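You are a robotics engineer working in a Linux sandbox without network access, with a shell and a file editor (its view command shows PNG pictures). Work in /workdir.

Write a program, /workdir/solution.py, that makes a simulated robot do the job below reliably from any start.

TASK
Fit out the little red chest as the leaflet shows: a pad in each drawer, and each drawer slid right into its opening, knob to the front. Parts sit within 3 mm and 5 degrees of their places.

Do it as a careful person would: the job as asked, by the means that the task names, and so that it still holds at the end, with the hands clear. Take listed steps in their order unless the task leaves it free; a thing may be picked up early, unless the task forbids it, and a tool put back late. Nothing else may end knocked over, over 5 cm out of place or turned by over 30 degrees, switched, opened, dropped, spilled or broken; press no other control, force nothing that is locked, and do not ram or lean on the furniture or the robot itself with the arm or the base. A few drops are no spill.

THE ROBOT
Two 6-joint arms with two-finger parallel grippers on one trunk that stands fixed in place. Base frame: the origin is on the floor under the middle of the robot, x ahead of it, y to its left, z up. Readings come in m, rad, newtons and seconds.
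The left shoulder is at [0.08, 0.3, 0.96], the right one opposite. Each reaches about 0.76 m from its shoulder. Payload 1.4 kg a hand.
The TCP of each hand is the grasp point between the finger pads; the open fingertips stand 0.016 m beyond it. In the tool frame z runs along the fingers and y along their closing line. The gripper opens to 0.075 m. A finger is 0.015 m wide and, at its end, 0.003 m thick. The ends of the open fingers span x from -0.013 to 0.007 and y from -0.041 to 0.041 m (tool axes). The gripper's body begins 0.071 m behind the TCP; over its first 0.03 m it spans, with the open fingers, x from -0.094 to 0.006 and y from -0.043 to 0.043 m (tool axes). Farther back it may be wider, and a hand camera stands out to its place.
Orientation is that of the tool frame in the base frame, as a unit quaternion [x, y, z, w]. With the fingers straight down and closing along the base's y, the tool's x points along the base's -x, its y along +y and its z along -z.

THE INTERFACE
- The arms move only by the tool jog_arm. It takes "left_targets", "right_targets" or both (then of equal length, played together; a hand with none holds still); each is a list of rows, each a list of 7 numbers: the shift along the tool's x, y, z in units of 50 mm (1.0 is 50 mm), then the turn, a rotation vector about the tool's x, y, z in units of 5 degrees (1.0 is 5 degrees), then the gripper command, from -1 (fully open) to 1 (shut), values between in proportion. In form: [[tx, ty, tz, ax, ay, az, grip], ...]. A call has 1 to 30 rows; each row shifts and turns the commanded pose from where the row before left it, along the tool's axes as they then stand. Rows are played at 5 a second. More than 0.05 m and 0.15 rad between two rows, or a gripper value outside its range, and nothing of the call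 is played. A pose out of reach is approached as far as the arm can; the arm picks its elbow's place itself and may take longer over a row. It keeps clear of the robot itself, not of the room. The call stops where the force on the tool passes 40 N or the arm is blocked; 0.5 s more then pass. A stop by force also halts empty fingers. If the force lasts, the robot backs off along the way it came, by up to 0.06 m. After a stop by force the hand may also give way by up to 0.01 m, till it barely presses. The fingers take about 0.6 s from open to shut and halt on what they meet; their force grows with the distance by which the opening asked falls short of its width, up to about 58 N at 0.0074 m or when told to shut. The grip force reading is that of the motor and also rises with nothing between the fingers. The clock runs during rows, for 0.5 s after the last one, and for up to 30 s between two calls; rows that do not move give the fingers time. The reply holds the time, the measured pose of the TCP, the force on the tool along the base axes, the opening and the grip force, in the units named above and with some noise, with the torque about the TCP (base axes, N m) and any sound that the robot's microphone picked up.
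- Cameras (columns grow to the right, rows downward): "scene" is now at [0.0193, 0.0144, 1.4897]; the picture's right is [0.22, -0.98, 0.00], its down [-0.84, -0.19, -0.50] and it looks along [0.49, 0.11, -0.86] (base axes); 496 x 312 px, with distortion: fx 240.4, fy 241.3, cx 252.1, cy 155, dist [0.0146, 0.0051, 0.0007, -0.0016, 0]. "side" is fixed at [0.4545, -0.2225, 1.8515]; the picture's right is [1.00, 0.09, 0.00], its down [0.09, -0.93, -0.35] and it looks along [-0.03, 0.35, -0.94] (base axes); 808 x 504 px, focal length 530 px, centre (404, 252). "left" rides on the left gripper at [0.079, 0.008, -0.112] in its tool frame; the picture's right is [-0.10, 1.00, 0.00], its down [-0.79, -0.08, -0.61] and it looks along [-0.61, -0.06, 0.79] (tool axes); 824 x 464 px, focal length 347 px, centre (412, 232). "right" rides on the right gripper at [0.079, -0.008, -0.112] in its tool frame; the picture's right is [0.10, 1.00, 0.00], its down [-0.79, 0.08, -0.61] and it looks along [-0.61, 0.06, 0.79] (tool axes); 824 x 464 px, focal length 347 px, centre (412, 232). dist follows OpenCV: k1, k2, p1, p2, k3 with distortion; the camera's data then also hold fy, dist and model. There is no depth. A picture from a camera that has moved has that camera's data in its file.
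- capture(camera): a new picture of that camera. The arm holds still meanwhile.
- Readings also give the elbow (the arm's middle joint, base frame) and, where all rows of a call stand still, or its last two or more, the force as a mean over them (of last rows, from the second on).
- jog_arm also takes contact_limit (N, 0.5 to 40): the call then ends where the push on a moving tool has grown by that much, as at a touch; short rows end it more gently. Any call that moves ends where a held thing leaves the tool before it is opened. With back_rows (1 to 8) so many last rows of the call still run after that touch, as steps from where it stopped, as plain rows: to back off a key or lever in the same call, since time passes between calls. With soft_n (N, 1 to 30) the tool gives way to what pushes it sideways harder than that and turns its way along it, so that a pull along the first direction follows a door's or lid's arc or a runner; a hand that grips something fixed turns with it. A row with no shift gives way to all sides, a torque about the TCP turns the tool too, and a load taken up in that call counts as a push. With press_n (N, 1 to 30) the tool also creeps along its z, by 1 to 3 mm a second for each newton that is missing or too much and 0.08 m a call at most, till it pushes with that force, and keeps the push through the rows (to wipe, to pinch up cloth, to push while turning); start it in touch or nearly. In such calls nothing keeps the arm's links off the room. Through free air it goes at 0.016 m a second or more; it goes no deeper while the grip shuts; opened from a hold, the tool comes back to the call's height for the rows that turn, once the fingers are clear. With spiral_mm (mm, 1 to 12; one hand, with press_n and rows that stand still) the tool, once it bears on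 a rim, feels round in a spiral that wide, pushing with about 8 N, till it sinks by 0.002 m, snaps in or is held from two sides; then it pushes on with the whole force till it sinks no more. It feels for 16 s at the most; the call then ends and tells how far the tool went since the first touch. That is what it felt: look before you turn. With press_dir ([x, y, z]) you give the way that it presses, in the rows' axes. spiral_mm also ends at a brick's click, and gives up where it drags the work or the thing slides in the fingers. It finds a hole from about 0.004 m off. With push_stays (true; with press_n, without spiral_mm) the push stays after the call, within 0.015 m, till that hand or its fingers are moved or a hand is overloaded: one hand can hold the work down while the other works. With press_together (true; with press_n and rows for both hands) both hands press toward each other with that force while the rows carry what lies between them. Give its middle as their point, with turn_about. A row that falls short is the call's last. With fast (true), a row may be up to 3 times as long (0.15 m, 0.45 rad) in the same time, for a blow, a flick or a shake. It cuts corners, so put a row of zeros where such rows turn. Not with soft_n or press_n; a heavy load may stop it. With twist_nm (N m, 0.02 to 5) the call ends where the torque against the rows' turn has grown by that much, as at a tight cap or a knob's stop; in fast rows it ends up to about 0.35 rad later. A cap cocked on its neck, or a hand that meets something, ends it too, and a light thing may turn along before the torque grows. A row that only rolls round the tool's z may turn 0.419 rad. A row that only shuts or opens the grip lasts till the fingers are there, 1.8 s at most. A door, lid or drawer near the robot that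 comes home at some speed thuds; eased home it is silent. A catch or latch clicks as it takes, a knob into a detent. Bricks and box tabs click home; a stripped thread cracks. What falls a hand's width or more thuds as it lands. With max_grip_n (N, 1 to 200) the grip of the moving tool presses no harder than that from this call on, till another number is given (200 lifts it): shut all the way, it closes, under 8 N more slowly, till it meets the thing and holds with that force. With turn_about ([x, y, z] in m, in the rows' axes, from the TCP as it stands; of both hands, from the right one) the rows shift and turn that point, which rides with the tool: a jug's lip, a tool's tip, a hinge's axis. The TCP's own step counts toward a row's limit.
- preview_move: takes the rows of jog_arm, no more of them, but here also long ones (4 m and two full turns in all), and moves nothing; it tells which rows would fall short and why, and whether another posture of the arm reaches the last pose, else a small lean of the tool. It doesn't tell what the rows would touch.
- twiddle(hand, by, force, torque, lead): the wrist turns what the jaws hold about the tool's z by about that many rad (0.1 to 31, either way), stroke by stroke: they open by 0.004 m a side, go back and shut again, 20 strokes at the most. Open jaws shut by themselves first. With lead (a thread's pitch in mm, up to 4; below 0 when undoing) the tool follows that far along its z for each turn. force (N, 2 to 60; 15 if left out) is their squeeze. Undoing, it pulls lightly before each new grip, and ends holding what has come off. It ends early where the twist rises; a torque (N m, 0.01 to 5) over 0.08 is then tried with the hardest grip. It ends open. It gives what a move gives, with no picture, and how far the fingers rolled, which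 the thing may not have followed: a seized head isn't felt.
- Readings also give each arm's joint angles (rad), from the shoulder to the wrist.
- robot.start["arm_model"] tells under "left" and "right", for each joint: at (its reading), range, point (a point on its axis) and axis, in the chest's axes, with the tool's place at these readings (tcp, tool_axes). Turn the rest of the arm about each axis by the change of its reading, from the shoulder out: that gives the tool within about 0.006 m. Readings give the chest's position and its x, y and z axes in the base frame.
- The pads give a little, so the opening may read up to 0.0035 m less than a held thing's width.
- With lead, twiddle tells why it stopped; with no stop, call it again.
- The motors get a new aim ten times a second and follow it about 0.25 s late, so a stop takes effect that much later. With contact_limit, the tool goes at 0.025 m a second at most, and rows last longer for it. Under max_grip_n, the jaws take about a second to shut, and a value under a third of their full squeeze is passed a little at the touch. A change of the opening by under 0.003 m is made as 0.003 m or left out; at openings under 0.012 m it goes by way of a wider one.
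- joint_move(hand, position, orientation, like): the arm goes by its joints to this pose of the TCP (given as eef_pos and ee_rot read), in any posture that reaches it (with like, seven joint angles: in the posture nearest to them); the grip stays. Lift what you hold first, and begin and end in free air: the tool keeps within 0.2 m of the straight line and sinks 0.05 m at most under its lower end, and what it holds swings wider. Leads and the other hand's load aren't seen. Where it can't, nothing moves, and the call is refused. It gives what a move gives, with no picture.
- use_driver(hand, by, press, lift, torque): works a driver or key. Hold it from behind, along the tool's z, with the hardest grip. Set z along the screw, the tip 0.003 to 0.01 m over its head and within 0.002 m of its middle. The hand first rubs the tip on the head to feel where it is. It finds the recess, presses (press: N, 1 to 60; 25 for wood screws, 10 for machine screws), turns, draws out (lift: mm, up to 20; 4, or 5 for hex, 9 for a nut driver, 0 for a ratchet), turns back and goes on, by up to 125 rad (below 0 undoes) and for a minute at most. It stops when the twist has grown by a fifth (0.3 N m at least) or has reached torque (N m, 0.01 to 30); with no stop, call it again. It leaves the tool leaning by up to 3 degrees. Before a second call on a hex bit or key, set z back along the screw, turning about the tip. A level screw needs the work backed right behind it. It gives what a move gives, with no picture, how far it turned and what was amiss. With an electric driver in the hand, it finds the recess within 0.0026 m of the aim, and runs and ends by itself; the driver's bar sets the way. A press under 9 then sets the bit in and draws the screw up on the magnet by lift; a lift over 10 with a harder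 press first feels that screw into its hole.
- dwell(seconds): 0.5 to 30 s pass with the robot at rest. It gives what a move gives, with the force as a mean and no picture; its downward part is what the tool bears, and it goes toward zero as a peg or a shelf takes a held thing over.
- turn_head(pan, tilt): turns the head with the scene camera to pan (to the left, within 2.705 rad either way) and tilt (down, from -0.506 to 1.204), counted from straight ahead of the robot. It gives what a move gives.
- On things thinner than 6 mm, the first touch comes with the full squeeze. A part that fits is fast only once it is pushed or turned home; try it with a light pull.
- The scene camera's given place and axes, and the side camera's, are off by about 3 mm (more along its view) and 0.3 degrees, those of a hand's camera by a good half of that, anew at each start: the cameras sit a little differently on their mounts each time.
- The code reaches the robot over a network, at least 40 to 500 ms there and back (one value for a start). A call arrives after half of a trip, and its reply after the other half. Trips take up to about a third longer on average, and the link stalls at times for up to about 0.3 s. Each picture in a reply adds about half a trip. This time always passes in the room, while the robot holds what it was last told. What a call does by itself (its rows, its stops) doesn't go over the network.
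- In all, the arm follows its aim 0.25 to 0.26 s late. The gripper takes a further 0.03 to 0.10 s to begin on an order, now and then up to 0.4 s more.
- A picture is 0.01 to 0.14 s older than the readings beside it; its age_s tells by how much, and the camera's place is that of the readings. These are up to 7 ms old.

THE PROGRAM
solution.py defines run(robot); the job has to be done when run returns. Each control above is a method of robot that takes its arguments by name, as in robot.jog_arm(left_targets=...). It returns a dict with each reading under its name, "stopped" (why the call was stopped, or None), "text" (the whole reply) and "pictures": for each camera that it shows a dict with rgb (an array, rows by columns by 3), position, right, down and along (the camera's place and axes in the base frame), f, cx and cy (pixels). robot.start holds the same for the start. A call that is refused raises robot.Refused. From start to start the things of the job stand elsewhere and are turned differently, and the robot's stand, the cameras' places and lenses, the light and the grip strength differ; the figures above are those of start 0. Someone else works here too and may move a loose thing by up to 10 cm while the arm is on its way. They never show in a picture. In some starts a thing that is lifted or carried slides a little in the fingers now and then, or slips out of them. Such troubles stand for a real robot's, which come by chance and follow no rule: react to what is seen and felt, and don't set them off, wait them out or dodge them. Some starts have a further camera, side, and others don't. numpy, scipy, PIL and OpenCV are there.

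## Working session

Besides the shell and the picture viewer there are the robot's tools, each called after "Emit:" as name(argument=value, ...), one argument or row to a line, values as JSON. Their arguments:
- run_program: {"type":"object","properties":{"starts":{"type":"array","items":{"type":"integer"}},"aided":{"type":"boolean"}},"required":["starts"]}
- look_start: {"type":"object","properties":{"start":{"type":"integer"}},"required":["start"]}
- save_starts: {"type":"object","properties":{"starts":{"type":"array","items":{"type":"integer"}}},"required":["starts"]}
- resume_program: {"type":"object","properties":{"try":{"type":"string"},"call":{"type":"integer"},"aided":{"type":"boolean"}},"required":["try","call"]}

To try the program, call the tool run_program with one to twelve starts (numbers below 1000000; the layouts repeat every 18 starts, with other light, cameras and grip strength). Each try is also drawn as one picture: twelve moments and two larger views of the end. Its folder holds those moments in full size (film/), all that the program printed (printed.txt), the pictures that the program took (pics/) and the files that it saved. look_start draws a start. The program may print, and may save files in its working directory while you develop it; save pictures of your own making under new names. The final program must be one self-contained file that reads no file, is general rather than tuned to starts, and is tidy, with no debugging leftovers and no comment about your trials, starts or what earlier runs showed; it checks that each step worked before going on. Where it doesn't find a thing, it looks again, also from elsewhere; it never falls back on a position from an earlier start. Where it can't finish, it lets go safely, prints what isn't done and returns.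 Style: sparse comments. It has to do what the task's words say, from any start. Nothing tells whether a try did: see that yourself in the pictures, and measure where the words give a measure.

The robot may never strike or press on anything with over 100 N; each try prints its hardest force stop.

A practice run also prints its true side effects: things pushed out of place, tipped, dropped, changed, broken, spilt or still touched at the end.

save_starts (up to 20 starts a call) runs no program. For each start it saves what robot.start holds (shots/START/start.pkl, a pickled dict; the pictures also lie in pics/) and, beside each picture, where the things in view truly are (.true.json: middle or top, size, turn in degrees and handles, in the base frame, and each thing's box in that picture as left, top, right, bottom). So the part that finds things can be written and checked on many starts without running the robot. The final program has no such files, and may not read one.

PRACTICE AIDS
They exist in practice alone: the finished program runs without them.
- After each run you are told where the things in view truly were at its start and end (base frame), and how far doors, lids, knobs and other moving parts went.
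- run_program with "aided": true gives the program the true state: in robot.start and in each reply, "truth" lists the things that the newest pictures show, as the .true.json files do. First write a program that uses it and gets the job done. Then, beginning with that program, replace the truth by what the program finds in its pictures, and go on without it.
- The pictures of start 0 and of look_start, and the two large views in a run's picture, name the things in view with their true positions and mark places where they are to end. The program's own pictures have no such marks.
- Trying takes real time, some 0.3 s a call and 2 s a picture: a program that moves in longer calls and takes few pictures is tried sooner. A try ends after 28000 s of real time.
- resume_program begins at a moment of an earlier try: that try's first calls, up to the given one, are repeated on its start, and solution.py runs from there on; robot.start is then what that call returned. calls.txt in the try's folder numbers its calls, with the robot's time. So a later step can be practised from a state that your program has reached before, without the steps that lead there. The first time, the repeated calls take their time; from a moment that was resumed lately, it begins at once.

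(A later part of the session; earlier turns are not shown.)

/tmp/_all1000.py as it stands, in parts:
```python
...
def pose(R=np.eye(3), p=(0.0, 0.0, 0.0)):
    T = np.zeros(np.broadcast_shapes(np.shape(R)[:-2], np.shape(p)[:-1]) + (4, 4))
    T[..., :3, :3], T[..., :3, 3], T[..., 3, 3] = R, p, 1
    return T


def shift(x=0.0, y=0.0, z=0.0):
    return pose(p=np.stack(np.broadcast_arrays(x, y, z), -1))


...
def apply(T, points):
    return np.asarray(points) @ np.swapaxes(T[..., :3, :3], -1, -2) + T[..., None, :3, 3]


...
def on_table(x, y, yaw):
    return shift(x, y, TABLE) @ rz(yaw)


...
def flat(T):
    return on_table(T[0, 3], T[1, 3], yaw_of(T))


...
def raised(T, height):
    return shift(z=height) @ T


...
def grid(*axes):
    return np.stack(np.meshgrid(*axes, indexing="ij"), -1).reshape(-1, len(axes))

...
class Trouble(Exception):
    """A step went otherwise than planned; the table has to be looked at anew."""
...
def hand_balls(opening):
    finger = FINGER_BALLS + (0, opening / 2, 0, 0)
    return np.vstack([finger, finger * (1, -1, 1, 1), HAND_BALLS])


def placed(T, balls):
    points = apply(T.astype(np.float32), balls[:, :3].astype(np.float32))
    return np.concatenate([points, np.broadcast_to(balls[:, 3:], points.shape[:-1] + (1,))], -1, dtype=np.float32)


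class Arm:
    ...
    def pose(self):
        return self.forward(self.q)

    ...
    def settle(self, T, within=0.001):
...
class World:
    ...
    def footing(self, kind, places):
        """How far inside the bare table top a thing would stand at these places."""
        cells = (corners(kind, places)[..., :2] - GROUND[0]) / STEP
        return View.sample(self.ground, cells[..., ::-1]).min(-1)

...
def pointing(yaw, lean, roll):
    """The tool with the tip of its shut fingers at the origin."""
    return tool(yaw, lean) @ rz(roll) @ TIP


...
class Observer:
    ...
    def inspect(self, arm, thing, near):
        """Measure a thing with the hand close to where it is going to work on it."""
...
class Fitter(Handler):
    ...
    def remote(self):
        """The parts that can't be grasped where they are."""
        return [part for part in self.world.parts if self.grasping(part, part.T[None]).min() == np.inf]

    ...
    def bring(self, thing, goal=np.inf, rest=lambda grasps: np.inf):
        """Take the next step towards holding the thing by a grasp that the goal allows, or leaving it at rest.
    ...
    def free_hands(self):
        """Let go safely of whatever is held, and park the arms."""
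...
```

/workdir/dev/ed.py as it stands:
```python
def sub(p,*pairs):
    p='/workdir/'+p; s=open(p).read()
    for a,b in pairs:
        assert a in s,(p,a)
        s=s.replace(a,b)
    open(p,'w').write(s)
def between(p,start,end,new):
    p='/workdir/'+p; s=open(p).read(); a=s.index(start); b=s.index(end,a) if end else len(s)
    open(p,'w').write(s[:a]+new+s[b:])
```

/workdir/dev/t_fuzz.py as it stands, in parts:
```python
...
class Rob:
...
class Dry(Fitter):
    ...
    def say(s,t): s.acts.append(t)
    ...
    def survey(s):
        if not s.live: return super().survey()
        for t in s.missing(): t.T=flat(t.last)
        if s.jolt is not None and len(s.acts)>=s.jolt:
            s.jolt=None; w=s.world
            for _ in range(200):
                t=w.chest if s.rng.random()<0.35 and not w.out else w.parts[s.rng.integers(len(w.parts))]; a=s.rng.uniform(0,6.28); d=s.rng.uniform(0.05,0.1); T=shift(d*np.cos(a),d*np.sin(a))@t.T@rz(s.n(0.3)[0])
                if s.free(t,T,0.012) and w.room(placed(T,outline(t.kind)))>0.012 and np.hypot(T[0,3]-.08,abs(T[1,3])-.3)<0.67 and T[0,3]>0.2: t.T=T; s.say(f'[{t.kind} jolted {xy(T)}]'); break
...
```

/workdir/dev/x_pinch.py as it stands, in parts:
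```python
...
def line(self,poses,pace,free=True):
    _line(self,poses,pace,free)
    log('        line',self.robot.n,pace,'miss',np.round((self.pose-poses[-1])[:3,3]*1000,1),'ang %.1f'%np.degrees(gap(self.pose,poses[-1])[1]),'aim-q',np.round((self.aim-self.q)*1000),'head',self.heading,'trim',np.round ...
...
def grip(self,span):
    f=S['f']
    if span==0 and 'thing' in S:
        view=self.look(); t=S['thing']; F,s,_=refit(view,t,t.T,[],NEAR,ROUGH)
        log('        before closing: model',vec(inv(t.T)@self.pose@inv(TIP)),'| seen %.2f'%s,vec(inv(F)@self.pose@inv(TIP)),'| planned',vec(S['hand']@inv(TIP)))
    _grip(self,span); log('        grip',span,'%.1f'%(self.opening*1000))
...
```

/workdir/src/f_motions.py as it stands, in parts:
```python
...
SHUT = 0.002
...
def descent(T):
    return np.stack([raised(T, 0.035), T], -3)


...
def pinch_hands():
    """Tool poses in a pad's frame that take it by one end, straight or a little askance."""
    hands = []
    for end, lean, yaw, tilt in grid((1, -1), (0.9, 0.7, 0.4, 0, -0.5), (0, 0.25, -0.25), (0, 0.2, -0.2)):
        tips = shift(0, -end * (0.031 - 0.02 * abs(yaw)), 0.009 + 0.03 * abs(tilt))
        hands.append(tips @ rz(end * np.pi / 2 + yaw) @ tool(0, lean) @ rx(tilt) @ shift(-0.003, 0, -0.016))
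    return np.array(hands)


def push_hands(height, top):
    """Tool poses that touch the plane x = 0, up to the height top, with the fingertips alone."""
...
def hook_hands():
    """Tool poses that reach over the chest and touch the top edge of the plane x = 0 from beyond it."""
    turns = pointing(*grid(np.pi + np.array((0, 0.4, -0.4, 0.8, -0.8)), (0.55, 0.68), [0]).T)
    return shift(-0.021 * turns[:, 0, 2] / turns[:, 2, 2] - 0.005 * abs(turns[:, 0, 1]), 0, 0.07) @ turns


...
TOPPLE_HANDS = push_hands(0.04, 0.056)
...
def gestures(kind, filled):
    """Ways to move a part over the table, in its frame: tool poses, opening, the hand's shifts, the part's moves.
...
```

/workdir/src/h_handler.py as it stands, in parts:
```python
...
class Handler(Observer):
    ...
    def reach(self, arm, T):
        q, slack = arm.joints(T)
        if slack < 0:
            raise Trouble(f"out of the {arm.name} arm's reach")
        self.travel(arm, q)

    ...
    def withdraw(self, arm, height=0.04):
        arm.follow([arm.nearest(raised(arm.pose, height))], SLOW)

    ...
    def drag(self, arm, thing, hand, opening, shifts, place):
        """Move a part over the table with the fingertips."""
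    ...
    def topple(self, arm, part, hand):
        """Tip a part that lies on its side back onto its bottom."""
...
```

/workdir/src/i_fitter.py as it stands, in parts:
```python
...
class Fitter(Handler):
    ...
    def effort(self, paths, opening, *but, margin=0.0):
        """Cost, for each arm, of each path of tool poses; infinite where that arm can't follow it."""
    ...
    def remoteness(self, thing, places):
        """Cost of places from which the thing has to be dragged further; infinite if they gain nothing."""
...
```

Emit:
run_program(
  starts=[288,293],
  aided=true,
)

```text
start 288: the program ran to its end; ended at 182 s after 69 calls; force stops 0; side effects: none; picture: runs/035_start288/film.png
truly, at the start (base frame, m): drawer chest case middle [0.367, 0.091, 0.785], turned 116.0 degrees; card drawer middle [0.541, -0.148, 0.755], turned -27.0 degrees; brooch pad middle [0.445, 0.388, 0.751], turned -74.0 degrees; card drawer middle [0.435, 0.227, 0.755], turned -39.0 degrees; brooch pad middle [0.686, -0.019, 0.751], turned -12.0 degrees; card drawer middle [0.498, -0.016, 0.755], turned -42.0 degrees; ring pad middle [0.408, 0.479, 0.751], turned -34.0 degrees; card drawer middle [0.223, 0.267, 0.755], turned -82.0 degrees; ring pad middle [0.61, 0.102, 0.751], turned -67.0 degrees; leaflet middle [0.69, 0.389, 0.873], turned -44.0 degrees
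truly, at the end (base frame, m): drawer chest case middle [0.367, 0.091, 0.785], turned 116.0 degrees; card drawer middle [0.523, -0.157, 0.755], turned -27.0 degrees; brooch pad middle [0.445, 0.388, 0.751], turned -74.0 degrees; card drawer middle [0.435, 0.227, 0.755], turned -39.0 degrees; brooch pad middle [0.682, -0.019, 0.751], turned -14.0 degrees; card drawer middle [0.498, -0.016, 0.755], turned -42.0 degrees; ring pad middle [0.408, 0.479, 0.751], turned -34.0 degrees; card drawer middle [0.223, 0.267, 0.755], turned -82.0 degrees; ring pad middle [0.61, 0.102, 0.751], turned -67.0 degrees

start 293: the program ran to its end; ended at 218 s after 75 calls; force stops 0; side effects: none; picture: runs/035_start293/film.png
truly, at the start (base frame, m): drawer chest case middle [0.436, 0.078, 0.785], turned 71.0 degrees; card drawer middle [0.257, -0.256, 0.755], turned -39.0 degrees; brooch pad middle [0.629, -0.04, 0.751], turned -109.0 degrees; card drawer middle [0.586, 0.133, 0.755], turned -110.0 degrees; brooch pad middle [0.501, -0.309, 0.751], turned -133.0 degrees; card drawer middle [0.307, -0.105, 0.755], turned -169.0 degrees; ring pad middle [0.712, 0.014, 0.751], turned -154.0 degrees; card drawer middle [0.655, 0.213, 0.755], turned -152.0 degrees; ring pad middle [0.521, -0.146, 0.751], turned -79.0 degrees; movement cover middle [0.166, -0.378, 0.756], turned -45.0 degrees; parts rest middle [0.184, -0.396, 0.747], turned -45.0 degrees; wing knob middle [0.216, -0.428, 0.759], turned -135.0 degrees
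truly, at the end (base frame, m): drawer chest case middle [0.435, 0.078, 0.785], turned 71.0 degrees; card drawer middle [0.257, -0.256, 0.755], turned -39.0 degrees; brooch pad middle [0.629, -0.04, 0.751], turned -109.0 degrees; card drawer middle [0.566, 0.154, 0.755], turned -107.0 degrees; brooch pad middle [0.501, -0.309, 0.751], turned -133.0 degrees; card drawer middle [0.307, -0.105, 0.755], turned -169.0 degrees; ring pad middle [0.698, 0.022, 0.751], turned -156.0 degrees; card drawer middle [0.655, 0.213, 0.755], turned -152.0 degrees; ring pad middle [0.521, -0.146, 0.751], turned -79.0 degrees; short divider middle [0.085, -0.488, 0.761], turned -45.0 degrees; long divider middle [0.117, -0.456, 0.761], turned -45.0 degrees; short divider middle [0.053, -0.52, 0.761], turned -45.0 degrees; divider rack middle [0.085, -0.488, 0.748], turned -135.0 degrees; wing knob middle [0.216, -0.428, 0.759], turned -135.0 degrees; movement cover middle [0.166, -0.378, 0.756], turned -45.0 degrees; parts rest middle [0.184, -0.396, 0.747], turned -45.0 degrees
```

```bash
cd /workdir; for s in 288 293; do echo == $s; grep -v "cwd" runs/035_start$s/log.txt | tail -n +10| cut -c1-200 ; done
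```

```text
== 288
    measure 10 black [0.75 0.75 0.75] (692,-26,169) > (691,-25,169) | brooch(686,-19,-12 z11)
lean 0.9 depth 0.004 way -1 right hand 16 7 cost 0.33 (691,-25,169) before brooch(686,-19,-12 z11)
  down [4.7 1.  4.8] [-10.8, -4.0, 3.5]
  end [-41.4 -16.5  -5.5] [4.4, 2.1, -1.9]
    survey 22 black None > (690,-27,170) | brooch(684,-20,-12 z11)
no hand 0.9 1
    measure 27 black [0.66 0.66 0.05] (690,-27,170) > (689,-28,168) | brooch(684,-20,-12 z11)
lean 1.15 depth 0.008 way -1 right hand 13 2 cost 2.50 (689,-28,168) before brooch(684,-20,-12 z11)
  down [3.8 2.4 2.8] [-4.3, -2.6, 3.5]
  end [-32.2 -14.6  11.4] [3.1, 1.8, -1.2]
    survey 38 teal (548,-145,-28) > (529,-156,-27) | drawer(526,-150,-27 z15)
    survey 38 black None > (690,-27,169) | brooch(685,-20,-12 z11)
    measure 42 black [0.67 0.66 0.32] (690,-27,169) > (690,-28,168) | brooch(685,-20,-12 z11)
lean 1.15 depth 0.013 way 1 right hand 13 2 cost 0.30 (690,-28,168) before brooch(685,-20,-12 z11)
  down [5.3 2.3 2.2] [-6.5, -3.7, 5.3]
      play 46 16 lag [ -6.  -0. -21.] at [722. -10. 770.] q3 0.90
  end [46.9 15.6  1. ] [-7.5, -3.2, 3.4]
    survey 53 black None > (703,-19,169) | brooch(697,-12,-13 z11)
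      fit 57 black 0.62 moved -0.2 -0.1 -0.1 / -0.1 0.1 -0.0
    measure 57 black [0.62 0.62 0.04 0.62 0.62] (703,-19,169) > (701,-20,168) | brooch(697,-12,-13 z11)
lean 1.15 depth 0.013 way -1 right hand 16 2 cost 0.50 (701,-20,168) before brooch(697,-12,-13 z11)
      play 60 12 lag [ -5.  -0. -19.] at [694. -27. 771.] q3 0.73
  down [5.2 1.8 2.6] [-8.2, -2.8, 4.1]
  end [-35.9 -12.5   2.8] [6.2, 1.8, -1.7]
    survey 68 black None > (687,-27,167) | brooch(682,-19,-14 z11)
no hand 0.6 -1
== 293
    measure 10 cream [0.66 0.66 0.22] (717,19,27) > (715,19,27) | ring(712,14,-154 z11)
lean 0.9 depth 0.004 way -1 left hand 20 2 cost 0.39 (715,19,27) before ring(712,14,-154 z11)
  down [ 2.  -1.7  2.3] [-5.8, 4.4, 2.8]
  end [-37.   15.8   2.6] [6.0, -2.5, -2.9]
    survey 22 cream None > (713,21,26) | ring(708,17,-154 z11)
no hand 0.9 1
      fit 27 cream 0.53 moved 0.0 0.0 0.0 / -0.0 -0.0 0.0
    measure 27 cream [0.53 0.53 0.05 0.53 0.53] (713,21,26) > (711,21,27) | ring(708,17,-154 z11)
lean 1.15 depth 0.008 way -1 left hand 18 2 cost 2.98 (711,21,27) before ring(708,17,-154 z11)
  down [ 3.9 -1.8  4.6] [-6.6, 2.7, 3.9]
  end [-33.3  14.6  10.6] [4.6, -1.9, -1.8]
    survey 39 yellow (593,134,-108) > (582,141,-109) | drawer(582,136,-110 z15)
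    survey 39 cream None > (713,21,26) | ring(708,17,-154 z11)
      fit 43 cream 0.58 moved -0.0 -0.0 -0.0 / -0.0 0.0 -0.0
    measure 43 cream [0.58 0.58 0.2  0.58 0.58] (713,21,26) > (712,21,26) | ring(708,17,-154 z11)
lean 1.15 depth 0.013 way 1 left hand 19 2 cost 3.33 (712,21,26) before ring(708,17,-154 z11)
      play 46 12 lag [ -7.   2. -26.] at [712.  30. 778.] q3 1.18
  down [ 7.1 -3.9  9.5] [-4.6, 2.5, 5.6]
      play 47 18 lag [ -6.   1. -21.] at [751.  17. 769.] q3 0.70
  end [ 46.7 -17.    0.2] [-7.3, 3.7, 3.7]
    survey 54 cream None > (719,19,26) | ring(714,15,-156 z11)
      fit 62 cream 0.53 moved 0.0 -0.0 -0.0 / -0.0 -0.0 0.0
    measure 62 cream [0.53 0.53 0.07 0.53 0.53] (719,19,26) > (718,18,25) | ring(714,15,-156 z11)
lean 1.15 depth 0.013 way -1 left hand 18 2 cost 2.99 (718,18,25) before ring(714,15,-156 z11)
  down [ 4.5 -0.6 -0.7] [-4.6, 1.9, 3.4]
  end [-36.7  13.9  -0.8] [5.4, -2.9, -2.0]
    survey 74 yellow (582,141,-109) > (573,156,-106) | drawer(573,152,-107 z15)
    survey 74 cream None > (703,26,24) | ring(698,22,-156 z11)
no hand 0.6 -1
```

```bash
cd /workdir/dev; cat t_210.py; cat t_fuzz.py; cat fuzz.sh; grep -n "Dry" *.py | head; tail -30 ../runs/031_start270/log.txt | cut -c1-160
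```

```text
from t_fuzz import *
import json
n=12
class R2(Rob):
    def __init__(s,n):
        super().__init__(n)
        j=sorted(glob.glob('../runs/027_start210/pics/*_scene.json'))[1]; d=json.load(open(j))
        s.pic=dict(d,rgb=cv2.imread(j[:-4]+'png')[...,::-1])
f=Dry(R2(n)); f.acts=[]; f.rng=np.random.default_rng(0); w=f.world
for a in f.arms: a.q=a.aim=PARK.copy()
view=f.head_view(*HEAD[0])
f.find(view,LEVEL)
for thing in w.things():
    T, support, _ = fit(view, thing, flat(thing.T), w.items(thing), LEVEL)
    score = rate(view, thing.kind, np.array([[*T[:2, 3], yaw_of(T)]]), view.open)[0]
    print(thing.kind,xy(thing.T),xy(T),'%.2f %.2f inview %.2f'%(support,score,f.in_view(view,thing)))
im=draw(view,w.items(),4); m=cv2.resize(view.open,None,fx=4,fy=4,interpolation=0); im[...,2][m<0.5]=120
cv2.imwrite('a.png',im[300:1248,500:1600])
# planner and paths against an ideal arm, with noise, slips, drops and a moved thing
from lib import *
import lib,traceback,io
K=pickle.load(open('/workdir/dev/kinds.pkl','rb'))
class Rob:
    Refused=KeyboardInterrupt
    def __init__(s,n):
        s.start=pickle.load(open(f'../shots/{n}/start.pkl','rb')); s.pic=pickle.load(open(glob.glob(f'../runs/00[67]_start{n}/shot01.pkl')[0],'rb'))['pic']
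    def turn_head(s,**k): pass
    def capture(s,camera): return {'pictures':{'scene':s.pic}}
def xy(T): return '(%d,%d,%d)'%(T[0,3]*1000,T[1,3]*1000,np.degrees(yaw_of(T)))
G={}
def follow(a,corners,pace,free=True): a.q=a.aim=np.array(corners[-1])
def grip(a,span): a.span=span; a.opening=span if span>0 else 0.0 if G.get('dropped') else 0.055 if G['kind'] in DRAWERS else 0.04
Arm.follow=follow; Arm.grip=grip; Arm.look=lambda a:None; Arm.park=lambda a:None
lib.knob_lead=lambda *a:1.0
SIG=np.array([0.01,0.018,0.025,0.045,0.035,0.055,0.005,0.005,0.002])
class Dry(Fitter):
    live=False
    def say(s,t): s.acts.append(t)
    def n(s,*k): return s.rng.normal(size=len(k))*k
    def free(s,t,T,m=0.002): return s.world.clearance(placed(T,outline(t.kind)),t)>m-0.003 and s.world.footing(t.kind,T[None])[0]>0
    def jitter(s,t,*k):
        for _ in range(5):
            x,y,a=s.n(*k); T=flat(t.T)@shift(x,y)@rz(a)
            if s.free(t,T): t.T=T; return
    def survey(s):
        if not s.live: return super().survey()
        for t in s.missing(): t.T=flat(t.last)
        if s.jolt is not None and len(s.acts)>=s.jolt:
            s.jolt=None; w=s.world
            for _ in range(200):
                t=w.chest if s.rng.random()<0.35 and not w.out else w.parts[s.rng.integers(len(w.parts))]; a=s.rng.uniform(0,6.28); d=s.rng.uniform(0.05,0.1); T=shift(d*np.cos(a),d*np.sin(a))@t.T@rz(s.n(0.3)[0])
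                if s.free(t,T,0.012) and w.room(placed(T,outline(t.kind)))>0.012 and np.hypot(T[0,3]-.08,abs(T[1,3])-.3)<0.67 and T[0,3]>0.2: t.T=T; s.say(f'[{t.kind} jolted {xy(T)}]'); break
    def seek(s,t):
        if not s.live: return super().seek(t)
        t.T=flat(t.last)
    def review(s,v):
        if not s.live: super().review(v)
    def find(s,*a):
        if not s.live: super().find(*a)
    def measure(s,arm,view,t): s.jitter(t,0.001,0.001,0.012); arm.offset=0.85*arm.offset+0.15*s.true[arm.name]+s.n(*SIG)*0.06
    def regard(s,arm,view):
        if s.rng.random()<0.03*s.slippy:
            y,z,a=s.n(0.004,0.006,0.1); arm.held=arm.held@shift(0,y,-abs(z))@rx(a); s.say('[slip]')
    def sight(s,arm): return inv(s.world.chest.T)@arm.pose@arm.held
    def check_pad(s,*a): pass
    def gauge(s,arm,near): s.inspect(arm,s.world.chest,near)
    def find_front(s): s.front_known=True
    def travel(s,arm,goal):
        q0=arm.q; super().travel(arm,goal)
        if arm.load and s.rng.random()<0.04*s.slippy:
            t=arm.load
            for _ in range(30):
                q=q0+(goal-q0)*s.rng.random(); T=flat(arm.forward(q)@arm.held)@shift(*s.n(0.012,0.012))@rz(s.n(0.25)[0])
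                if s.free(t,T): t.last,arm.load=T,None; arm.opening=0.0; s.say(f'[dropped {xy(T)}]'); raise Trouble('dropped')
    def pick(s,arm,t,g): G['kind']=t.kind; s.say(f'{arm.name[0]}:pick {t.kind}{xy(t.T)}'); super().pick(arm,t,g)
    def put(s,arm,place): t=arm.load; s.say(f'put{xy(place)}'); super().put(arm,place); s.jitter(t,0.003,0.003,0.03)
    def drag(s,arm,t,hand,o,sh,place):
        G['kind']=t.kind; T0=t.T; s.say(f'{arm.name[0]}:{"TUG" if o>SHUT else "DRAG"} {t.kind}{xy(T0)}>{xy(place)}'); super().drag(arm,t,hand,o,sh,place)
        T=pose(p=(T0-place)[:3,3]*s.rng.uniform(-0.03,0.2))@place
        if s.free(t,T): t.T=T
        s.jitter(t,0.004,0.004,0.15)
    def push(s,arm,stroke,hand,count):
        c=s.world.chest; T0=c.T; s.say(f'{arm.name[0]}:PUSH{stroke}{"H" if HOOKED[hand] else ""}x{count}'); super().push(arm,stroke,hand,count)
        c.T=T0@pushed(PUSH_TWISTS[stroke]*(1+s.n(.15,.15,.15)),float(count)); s.say(xy(c.T))
    def fill(s,arm,d,f): s.say('fill'); super().fill(arm,d,f)
    def slide(s,arm,cell,sl):
        s.say('slide')
        if s.rng.random()<0.06: s.reach(arm,s.world.chest.T@sl[0]@inv(arm.held)); raise Trouble('missed')
        super().slide(arm,cell,sl)
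    def poke(s,arm,cell,style): s.say(arm.name[0]+':poke'); super().poke(arm,cell,style); s.world.set_in(cell,0.0)
    def let_go(s,arm): s.say('LETGO'); super().let_go(arm)
def dry(n,seed):
    Arm.window.cache_clear(); f=Dry(Rob(n)); f.acts=[]; f.rng=np.random.default_rng(seed*100+n); w=f.world
    for a in f.arms: a.q=a.aim=PARK.copy()
    f.survey(); f.live=True
    for t in w.things():
        k,T=min([x for x in K[n] if x[0]==t.kind],key=lambda x:gap(x[1],t.T)[0]); t.T=facing(t.T,T)
    f.true={a.name:f.n(*SIG)*0.8 for a in f.arms}
    f.jolt=int(f.rng.choice([0,0,0,2,8])) if seed%2 else None; f.slippy=seed%3==2
    lib.print=lambda *a:f.say('!<'+str(a[-1])+'>')
    t0=time.time()
    try: f.work()
    except Exception: f.say(traceback.format_exc())
    print(n,'s%d'%seed,'FAIL' if list(f.left_undone()) else 'OK','%.0fs'%(time.time()-t0),len(f.acts),'!%d'%sum(a[0]=='!' for a in f.acts),' '.join(f.acts),flush=True)
    return f
if __name__=='__main__':
    for seed in map(int,sys.argv[1].split(',')):
        for n in map(int,sys.argv[2:]): dry(n,seed)
# fuzz.sh seeds : all layouts on two cores
export OMP_NUM_THREADS=1
cd /workdir/dev
python t_fuzz.py $1 0 1 2 3 4 5 6 7 > /tmp/f0.txt 2>&1 &
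python t_fuzz.py $1 8 9 10 11 12 13 14 15 16 17 > /tmp/f1.txt 2>&1; wait
cat /tmp/f0.txt /tmp/f1.txt > /tmp/fuzz.txt; echo "ok $(grep -c ' OK ' /tmp/fuzz.txt) fail $(grep -c ' FAIL ' /tmp/fuzz.txt)"
grep -o '!<[^>]*>' /tmp/fuzz.txt | sed -E 's/teal|yellow|pink|purple|black|cream|left|right/X/g' | sort | uniq -c | sort -rn
awk '$3=="FAIL"{print $1,$2,$5,$6}' /tmp/fuzz.txt | tr '\n' ';'
t_210.py:9:f=Dry(R2(n)); f.acts=[]; f.rng=np.random.default_rng(0); w=f.world
t_dbg.py:3:    f=Dry(Rob(n)); f.acts=[]; f.frames=[]; f.rng=np.random.default_rng(0); w=f.world; f.survey(); f.front_known=True
t_fuzz.py:18:class Dry(Fitter):
t_fuzz.py:75:    Arm.window.cache_clear(); f=Dry(Rob(n)); f.acts=[]; f.rng=np.random.default_rng(seed*100+n); w=f.world
t_head.py:12:    rec.clear(); f=Dry(Rob(n))
t_plan.py:11:class Dry(Fitter):
t_plan.py:22:    f=Dry(Rob(n)); f.acts=[]; f.frames=[]; f.rng=np.random.default_rng(seed); w=f.world; f.survey(); f.front_known=True
t_x.py:11:Dry.turn_chest=turn
    measure 366 chest [0.74 0.74 0.74] (410,101,179) > (410,101,178) | chest(407,99,178 z45) drawer(438,100,178 z35) brooch(438,99,178 z34)
      fit 366 teal 0.42 moved -0.3 0.0 -0.3 / 0.1 -0.0 -0.0
    out [1.7]
    measure 374 chest [0.74 0.74 0.32] (410,101,178) > (410,100,178) | chest(407,97,177 z45) drawer(438,98,177 z35) brooch(438,97,177 z34)
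      fit 374 teal 0.66 moved 0.4 1.2 0.3 / -0.0 0.0 0.0
    out [-0.4]
 389 push right (410,100,178) stroke 9 x1 hand 1 > (411,140,178)
    measure 394 chest [0.7  0.71 0.5 ] (410,100,178) > (410,100,177) | chest(407,97,177 z45) drawer(438,98,177 z35) brooch(438,97,177 z34)
 415 push right (412,140,177) stroke 8 x1 hand 17 > (447,143,-167)
    measure 419 chest [0.8  0.8  0.58] (412,140,177) > (412,142,177) | chest(410,140,176 z45) drawer(440,140,176 z35) brooch(440,139,176 z34)
    survey 430 chest (447,145,-167) > (449,140,-172) | chest(444,139,-173 z45)
 440 push left (449,140,-172) stroke 0 x1 hand 39H > (409,135,-172)
    measure 443 chest [0.81 0.81 0.2 ] (449,140,-172) > (449,142,-172) | chest(444,139,-173 z45) drawer(474,145,-173 z35) brooch(474,144,-173 z34)
      play 448 19 lag [-17.   0.  -8.] at [477. 147. 834.] q3 1.95
 464 push left (409,137,-172) stroke 3 x1 hand 44H > (415,97,-172)
    measure 468 chest [0.82 0.82 0.2 ] (409,137,-172) > (409,137,-172) | chest(402,132,-173 z45) drawer(432,138,-173 z35) brooch(432,137,-173 z34)
    survey 478 chest (414,97,-172) > (417,82,-168) | chest(413,80,-168 z45)
 488 push left (417,82,-168) stroke 0 x1 hand 39H > (378,74,-168)
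    measure 491 chest [0.67 0.67 0.67] (417,82,-168) > (418,82,-167) | chest(413,80,-168 z45) drawer(443,89,-168 z35) brooch(443,88,-168 z34)
      play 495 21 lag [-17.   1.  -8.] at [446.  87. 833.] q3 1.94
 509 drag left black (722,-66,-7)>(715,-122,-7)  lean 1.1
    measure 513 black [0.84 0.84 0.39] (722,-66,-7) > (722,-65,-5) | brooch(716,-68,-6 z11)
    survey 528 black (715,-122,-7) > (729,-88,-1) | brooch(723,-90,0 z11)
 538 push left (379,74,-167) stroke 8 x1 hand 23 > (412,86,-152)
      fit 543 chest 0.62 moved 0.0 -0.0 0.0 / -0.0 -0.0 -0.0
    measure 543 chest [0.62 0.62 0.17 0.62 0.62] (379,74,-167) > (376,72,-169) | chest(371,70,-169 z45) drawer(400,78,-169 z35) brooch(400,77,-169 z34)
    survey 554 chest (410,84,-153) > (416,75,-147) | chest(412,72,-147 z45)
 564 push left (416,75,-147) stroke 1 x1 hand 33 > (384,60,-163)
    measure 567 chest [0.72 0.72 0.34] (416,75,-147) > (418,75,-147) | chest(412,72,-147 z45) drawer(437,90,-147 z35) brooch(437,89,-147 z34)
end calls 579 clock 1310.2 real 1776
```

```bash
cd /workdir/dev; python - <<'E'
from ed import *
sub('src/f_motions.py',("0.009 + 0.03 * abs(tilt))","0.009 + 0.012 * abs(tilt))"))
E
cat > t_far.py <<'E'
from t_fuzz import *
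f=Dry(Rob(0)); f.acts=[]; f.rng=np.random.default_rng(0); w=f.world
for a in f.arms: a.q=a.aim=PARK.copy()
f.survey(); f.live=True; f.jolt=None; f.slippy=0; f.true={a.name:np.zeros(9) for a in f.arms}
pad=max([p for p in w.parts if p.kind in PADS],key=lambda p:p.T[0,3])
w.parts=[pad]; w.chest.T=on_table(0.3,0.3,0); w.ground[:]=0.1; w.bare[:]=1; w.leaflet=None
cases=[(723,-90,0),(710,-20,-15),(746,47,61),(758,101,95),(720,0,0),(730,0,90),(740,0,45),(700,0,0),(730,-60,20),(735,-200,0),(745,-200,30),(770,-200,90)]
ok=0
for x,y,a in cases:
    pad.T=on_table(x/1000,y/1000,np.radians(a)); f.acts=[]; f.stuck=0; t0=time.time()
    for arm in f.arms: arm.snags=[]; arm.offset[:]=0
    for i in range(12):
        if not f.remote() or f.stuck>4: break
        try:
            f.reserved,f.fixed=[],[]; f.bring(pad,rest=lambda g:3*g.min((0,2))); f.stuck=0
        except NoWay as e: f.stuck+=2; f.say('-')
        except Trouble as e: f.say(str(e))
        f.free_hands()
    ok+=not f.remote()
    print((x,y,a),'FAIL' if f.remote() else 'ok','%.0fs'%(time.time()-t0),' '.join(f.acts).replace(' black',''),flush=True)
print(ok,len(cases))
E
timeout 550 python t_far.py
```

```text
(723, -90, 0) FAIL 4s - - -
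(710, -20, -15) ok 3s l:DRAG(710,-20,-14)>(688,-65,-34) r:TUG(688,-61,-41)>(588,-68,-41)
(746, 47, 61) ok 3s l:DRAG(746,47,61)>(739,28,78) l:TUG(733,29,95)>(610,132,95)
(758, 101, 95) ok 2s l:TUG(758,101,95)>(634,140,95)
(720, 0, 0) ok 5s l:DRAG(720,0,0)>(711,-49,-19) l:DRAG(710,-38,-11)>(692,-85,-31) r:TUG(694,-83,-30)>(597,-108,-30)
(730, 0, 90) ok 3s r:DRAG(730,0,90)>(730,27,90) l:TUG(728,29,93)>(605,72,93)
(740, 0, 45) FAIL 4s - - -
(700, 0, 0) ok 3s l:DRAG(700,0,0)>(691,-49,-19) r:TUG(694,-40,-21)>(575,-92,-21)
(730, -60, 20) ok 3s r:DRAG(730,-60,20)>(704,-16,39) l:TUG(702,-16,28)>(577,83,28)
(735, -200, 0) ok 3s r:DRAG(735,-200,0)>(726,-249,-19) r:TUG(720,-250,-29)>(591,-234,-29)
(745, -200, 30) FAIL 4s - - -
(770, -200, 90) ok 1s r:TUG(770,-200,90)>(649,-249,90)
9 12
```

```bash
cd /workdir/dev; cat > /tmp/t.py <<'E'
import sys; sys.path.insert(0,'/workdir/dev')
from lib import *
for height,top in ((0.009,0.022),(0.026,0.091)):
    styles = grid((0, 0.6, -0.6, 1.15, -1.15), (0.3, 0.55, 0.85) + (1.15,) * (top < 0.03), np.arange(8) * np.pi / 4)
    hands = raised(pointing(*styles.T), height)
    x, y, z, r = np.moveaxis(placed(hands, hand_balls(SHUT)), -1, 0)
    low, high = (np.where(part, x + r, -1).max(1) for part in (z < height + 0.014, (z > height + 0.034) & (z - r < top + 0.012)))
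    ok=(high < low - 0.005) & ((z - r).min(1) > 0.6 * height)
    k=np.where(z<height+0.014,x+r,-1).argmax(1); i=np.arange(len(k))
    print(height,ok.sum())
    for n,j in enumerate(np.flatnonzero(ok)):
        if styles[j,0]>=0: print('  ',n,styles[j].round(2),'lead x %.0f y %.0f z %.0f'%(low[j]*1000,y[j,k[j]]*1000,z[j,k[j]]*1000))
E
python /tmp/t.py | awk '{printf "%s%s", $0, (NR%2?"\t|":"\n")}'
```

```text
0.009 100	|   0 [0.  0.3 0. ] lead x 11 y 2 z 20
   1 [0.   0.3  0.79] lead x 8 y -7 z 20	|   2 [0.   0.3  1.57] lead x 3 y 5 z 18
   3 [0.   0.3  2.36] lead x 6 y 2 z 11	|   4 [0.   0.3  3.14] lead x 5 y -2 z 11
   5 [0.   0.3  3.93] lead x 6 y -2 z 11	|   6 [0.   0.3  4.71] lead x 3 y -5 z 18
   7 [0.  0.3 5.5] lead x 8 y 7 z 20	|   8 [0.   0.55 0.  ] lead x 7 y 2 z 22
   9 [0.   0.55 0.79] lead x 6 y -7 z 21	|   10 [0.   0.55 1.57] lead x 2 y 5 z 11
   11 [0.   0.55 2.36] lead x 5 y 2 z 13	|   12 [0.   0.55 3.14] lead x 5 y -2 z 12
   13 [0.   0.55 3.93] lead x 5 y -2 z 13	|   14 [0.   0.55 4.71] lead x 2 y -5 z 11
   15 [0.   0.55 5.5 ] lead x 6 y 7 z 21	|   16 [0.   0.85 1.57] lead x 2 y 5 z 11
   17 [0.   0.85 4.71] lead x 2 y -5 z 11	|   18 [0.   1.15 1.57] lead x 1 y 5 z 12
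   19 [0.   1.15 4.71] lead x 1 y -5 z 12	|   20 [0.6 0.3 0. ] lead x 10 y 4 z 20
   21 [0.6  0.3  0.79] lead x 11 y -2 z 20	|   22 [0.6  0.3  1.57] lead x 8 y -11 z 17
   23 [0.6  0.3  2.36] lead x 4 y 3 z 19	|   24 [0.6  0.3  3.14] lead x 6 y 1 z 11
   25 [0.6  0.3  3.93] lead x 6 y 1 z 11	|   26 [0.6  0.3  4.71] lead x 6 y -3 z 18
   27 [0.6 0.3 5.5] lead x 4 y 5 z 12	|   28 [0.6  0.55 0.  ] lead x 7 y 2 z 22
   29 [0.6  0.55 0.79] lead x 9 y -4 z 21	|   30 [0.6  0.55 1.57] lead x 7 y -19 z 23
   31 [0.6  0.55 2.36] lead x 3 y 4 z 13	|   32 [0.6  0.55 3.14] lead x 5 y 0 z 12
   33 [0.6  0.55 3.93] lead x 5 y 1 z 13	|   34 [0.6  0.55 4.71] lead x 5 y -3 z 11
   35 [0.6  0.55 5.5 ] lead x 3 y 5 z 13	|   36 [0.6  0.85 1.57] lead x 5 y -5 z 11
   37 [0.6  0.85 4.71] lead x 4 y -4 z 11	|   38 [0.6  1.15 1.57] lead x 4 y -5 z 11
   39 [0.6  1.15 4.71] lead x 4 y -4 z 12	|   60 [1.15 0.3  0.  ] lead x 7 y 8 z 20
   61 [1.15 0.3  0.79] lead x 12 y 0 z 19	|   62 [1.15 0.3  1.57] lead x 16 y -14 z 23
   63 [1.15 0.3  2.36] lead x 8 y -21 z 20	|   64 [1.15 0.3  3.14] lead x 6 y 0 z 18
   65 [1.15 0.3  3.93] lead x 6 y -9 z 23	|   66 [1.15 0.3  4.71] lead x 6 y -0 z 18
   67 [1.15 0.3  5.5 ] lead x 6 y -5 z 17	|   68 [1.15 0.55 0.  ] lead x 5 y 5 z 22
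   69 [1.15 0.55 0.79] lead x 11 y -2 z 20	|   70 [1.15 0.55 1.57] lead x 16 y -13 z 23
   71 [1.15 0.55 2.36] lead x 8 y -32 z 21	|   72 [1.15 0.55 3.14] lead x 5 y -2 z 18
   73 [1.15 0.55 3.93] lead x 6 y -1 z 11	|   74 [1.15 0.55 4.71] lead x 6 y -1 z 11
   75 [1.15 0.55 5.5 ] lead x 6 y -10 z 23	|   76 [1.15 0.85 1.57] lead x 14 y -17 z 20
   77 [1.15 0.85 4.71] lead x 6 y -1 z 11	|   78 [1.15 1.15 1.57] lead x 45 y -122 z 19
   79 [1.15 1.15 4.71] lead x 6 y -2 z 12	|0.026 35
   0 [0.   0.3  3.14] lead x 5 y -2 z 28	|   1 [0.   0.55 1.57] lead x 2 y 5 z 28
   2 [0.   0.55 2.36] lead x 5 y 2 z 30	|   3 [0.   0.55 3.14] lead x 5 y -2 z 29
   4 [0.   0.55 3.93] lead x 5 y -2 z 30	|   5 [0.   0.55 4.71] lead x 2 y -5 z 28
   6 [0.   0.85 0.79] lead x 4 y -3 z 31	|   7 [0.   0.85 1.57] lead x 2 y 5 z 28
   8 [0.   0.85 2.36] lead x 4 y 2 z 31	|   9 [0.   0.85 3.14] lead x 4 y -2 z 30
   10 [0.   0.85 3.93] lead x 4 y -2 z 31	|   11 [0.   0.85 4.71] lead x 2 y -5 z 28
   12 [0.   0.85 5.5 ] lead x 4 y 3 z 31	|   13 [0.6  0.3  3.93] lead x 6 y 1 z 28
   14 [0.6  0.55 3.14] lead x 5 y 0 z 29	|   15 [0.6  0.55 3.93] lead x 5 y 1 z 30
   16 [0.6  0.55 4.71] lead x 5 y -3 z 28	|   17 [0.6  0.55 5.5 ] lead x 3 y 5 z 30
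   18 [0.6  0.85 2.36] lead x 2 y 3 z 31	|   19 [0.6  0.85 3.14] lead x 4 y -0 z 30
   20 [0.6  0.85 3.93] lead x 4 y -4 z 28	|   21 [0.6  0.85 4.71] lead x 4 y -4 z 28
   22 [0.6  0.85 5.5 ] lead x 2 y -5 z 25	|   33 [1.15 0.85 3.93] lead x 6 y -2 z 28
```

```bash
cd /workdir/dev; cat > /tmp/e.py <<'E'
from ed import *
between('src/f_motions.py','def push_hands(','def hook_hands(','''def push_hands(height, top):
    """Tool poses that touch the plane x = 0, up to the height top, with the fingertips alone."""
    low_part = top < 0.03
    styles = grid((0, 0.6, -0.6, 1.15, -1.15) + (1.5, -1.5) * low_part, (0.3, 0.55, 0.85) + (1.15,) * low_part,
                  np.arange(8) * np.pi / 4)
    hands = raised(pointing(*styles.T), height)
    x, y, z, r = np.moveaxis(placed(hands, hand_balls(SHUT)), -1, 0)
    tip = (z < height + 0.014) & (abs(y) < 0.012)
    low, flank, high = (np.where(part, x + r, -1).max(1) for part in (
        tip, ~tip & (z < height + 0.014), (z > height + 0.034) & (z - r < top + 0.012)))
    return (shift(-low) @ hands)[(flank <= low) & (high < low - 0.005) & ((z - r).min(1) > 0.6 * height)]


''')
between('src/i_fitter.py','    def remoteness(','    def remote(','''    def remoteness(self, thing, places):
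        """Cost of places from which the thing has to be dragged further; infinite if they gain nothing."""
        places = np.concatenate([thing.T[None], places])
        hands, opening, *_ = gestures(thing.kind, bool(thing.inside))[0]
        far = 20 * np.hypot(places[:, 0, 3] - 0.4, np.maximum(abs(places[:, 1, 3]) - 0.3, 0))
        cost = far + self.effort(descent(places[:, None] @ hands), opening, thing).min((0, 2))
        if cost[0] == np.inf and thing.kind in PADS:
            wrists = apply(places, [(0, 0.2, 0), (0, -0.2, 0)])
            stretch = np.min([np.linalg.norm(wrists - arm.base, axis=2) for arm in self.arms], (0, 2))
            cost = np.minimum(cost, 20 + 20 * stretch)
        cost[self.world.footing(thing.kind, places) < 0.005] = np.inf
        gains = (cost < cost[0] - 0.08 * max(4 - self.stuck, 0)) & (far < far[0] + 0.3 + 0.05 * self.stuck)
        return np.where(gains, cost, np.inf)[1:]

''')
between('src/h_handler.py','    def drag(','    def topple(','''    def drag(self, arm, thing, hand, opening, shifts, place):
        """Move a part over the table with the fingertips."""
        arm.grip(opening)
        self.inspect(arm, thing, thing.T @ hand)
        stroke = pose(p=shifts @ flat(thing.T)[:3, :3].T) @ thing.T @ hand
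        self.reach(arm, raised(stroke[0], 0.045))
        arm.settle(raised(stroke[0], 0.04), 0.003)
        arm.line([raised(stroke[0], 0.01)], SLOW)
        arm.snags.append(stroke[0])
        try:
            if thing.kind in PADS:
                arm.settle(stroke[0], 0.002)
            else:
                arm.line([raised(stroke[0], -0.008)], CREEP, False)
            arm.grip(0.0 if opening > SHUT else SHUT)
            if opening > SHUT and arm.opening < 0.015:
                raise Trouble(f"the fingers missed the {thing.kind} pad")
            thing.T = place
            arm.line(raised(stroke[1:], -0.003 if thing.kind in PADS else -0.008), 2 * CREEP, False)
        finally:
            arm.grip(opening)
        back = (stroke[0] - stroke[-1])[:3, 3]
        arm.line([pose(p=0.015 * UP + 0.005 * back / np.linalg.norm(back)) @ arm.pose], CREEP, False)
        self.withdraw(arm)

''')
E
python - < /tmp/e.py; python - <<'E'
from lib import *
print(len(push_hands(0.009,0.022)),len(push_hands(0.026,0.091)),len(TOPPLE_HANDS))
E
timeout 550 python t_far.py
```

```text
118 35 102
(723, -90, 0) ok 3s r:DRAG(723,-90,0)>(731,-40,-19) r:TUG(727,-52,-26)>(576,-104,-26)
(710, -20, -15) ok 3s l:DRAG(710,-20,-14)>(688,-65,-34) r:TUG(692,-57,-18)>(562,-67,-18)
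(746, 47, 61) ok 5s l:DRAG(746,47,61)>(739,28,78) r:DRAG(741,35,95)>(742,55,78) l:TUG(740,48,87)>(622,104,87)
(758, 101, 95) ok 2s l:TUG(758,101,95)>(634,140,95)
(720, 0, 0) ok 3s l:DRAG(720,0,0)>(711,-49,-19) r:TUG(713,-48,-16)>(554,-65,-16)
(730, 0, 90) ok 3s r:DRAG(730,0,90)>(730,27,90) l:TUG(727,25,88)>(608,77,88)
(740, 0, 45) FAIL 4s - - -
(700, 0, 0) ok 3s l:DRAG(700,0,0)>(691,-49,-19) r:TUG(689,-49,-31)>(592,-73,-31)
(730, -60, 20) ok 5s r:DRAG(730,-60,20)>(704,-16,39) r:DRAG(714,-36,30)>(686,11,30) l:TUG(681,13,37)>(594,63,37)
(735, -200, 0) ok 3s r:DRAG(735,-200,0)>(726,-249,-19) r:TUG(725,-254,-28)>(566,-237,-28)
(745, -200, 30) ok 3s r:DRAG(745,-200,29)>(759,-220,39) r:TUG(761,-224,45)>(614,-287,45)
(770, -200, 90) ok 2s r:TUG(770,-200,90)>(649,-249,90)
11 12
```

```bash
cd /workdir; grep -v "fit \|in-hand\|lodging\|measure\|play" runs/031_start280/log.txt | cut -c1-150 | head -70; grep -c . runs/031_start280/printed.txt; sort runs/031_start280/printed.txt | uniq -c
```

```text
cwd /workdir/runs/031_start280 [[0.506, -0.088, 0.785]]
    survey 8 chest None > (502,-87,61) | chest(506,-88,61 z45)
    survey 8 teal None > (296,-412,-95) | drawer(302,-413,-95 z15)
    survey 8 yellow None > (218,-76,-8) | drawer(221,-77,-7 z15)
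    survey 8 pink None > (288,-237,131) | drawer(293,-238,132 z15)
    survey 8 purple None > (302,70,-56) | drawer(309,72,-56 z15)
    survey 8 black None > (476,37,99) | brooch(482,37,-82 z11)
    survey 8 black None > (514,-383,102) | brooch(520,-384,-78 z11)
    survey 8 cream None > (477,155,84) | ring(483,153,-96 z11)
    survey 8 cream None > (457,-274,121) | ring(463,-276,-59 z11)
   8 find_front 
    contrast 0.22917724 24 20
  16 pick right black (514,-383,102) g9
  27 fill right teal (296,-412,-95)
  40 drag left yellow (218,-76,-8)>(242,-58,-8)  lean 0.4
    survey 62 yellow (242,-58,-8) > (235,-67,-0) | drawer(240,-67,-1 z15)
    survey 62 purple (302,70,-56) > (233,116,-56) | drawer(241,120,-58 z15)
  62 drag right yellow (235,-67,-0)>(256,-89,-0)  lean 0.2
    survey 81 yellow (256,-89,-0) > (248,-80,0) | drawer(254,-80,0 z15)
  81 push left (500,-86,60) stroke 6 x1 hand 20 > (480,-121,60)
  96 push right (485,-121,61) stroke 3 x1 hand 35H > (450,-101,61)
    survey 108 chest (450,-99,60) > (442,-95,63) | chest(446,-95,63 z45)
 108 push left (442,-95,63) stroke 10 x1 hand 1 > (467,-114,42)
 123 push right (466,-114,42) stroke 4 x2 hand 23 > (444,-56,-0)
    survey 136 chest (448,-58,-1) > (442,-55,-0) | chest(448,-55,0 z45)
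 136 pick right teal (300,-412,-94) g5
 145 put right (308,-404,-33)
    survey 155 teal (308,-403,-33) > (314,-405,-33) | drawer(318,-405,-34 z15) brooch(318,-404,-34 z14)
 155 pick right teal (314,-405,-33) g0
 166 slide right cell 0 side 0 (442,-55,-0)
    miss [-2.6 -1.4  1.9]
    miss [ 0.8 -3.  -0.1] to go 18
    miss [ 0.5 -6.   0. ] to go 4
 185 poke right cell 0 style 0
    out [43.9]
    out [1.6]
 204 poke right cell 0 style 0
    out [-0.2]
    out [-0.2]
    survey 277 purple (233,116,-56) > (234,118,-58) | drawer(241,120,-58 z15)
end calls 299 clock 647.1 real 1087
43
      1 CHECK 4 drawers: 249.0 mm 135 deg tilt 0; 4 pads: 236.2 mm 87 deg tilt 0;
     23 Looking again: no way to get a pad into the yellow drawer
     18 Looking again: no way to handle the black part
      1 Not done: no pad is seated in the yellow drawer; the yellow drawer isn't home in its opening; no pad is seated in the pink drawer; the pink drawer isn't home in its opening; no pad is seated in the purple drawer; the purple drawer isn't home in its opening
```

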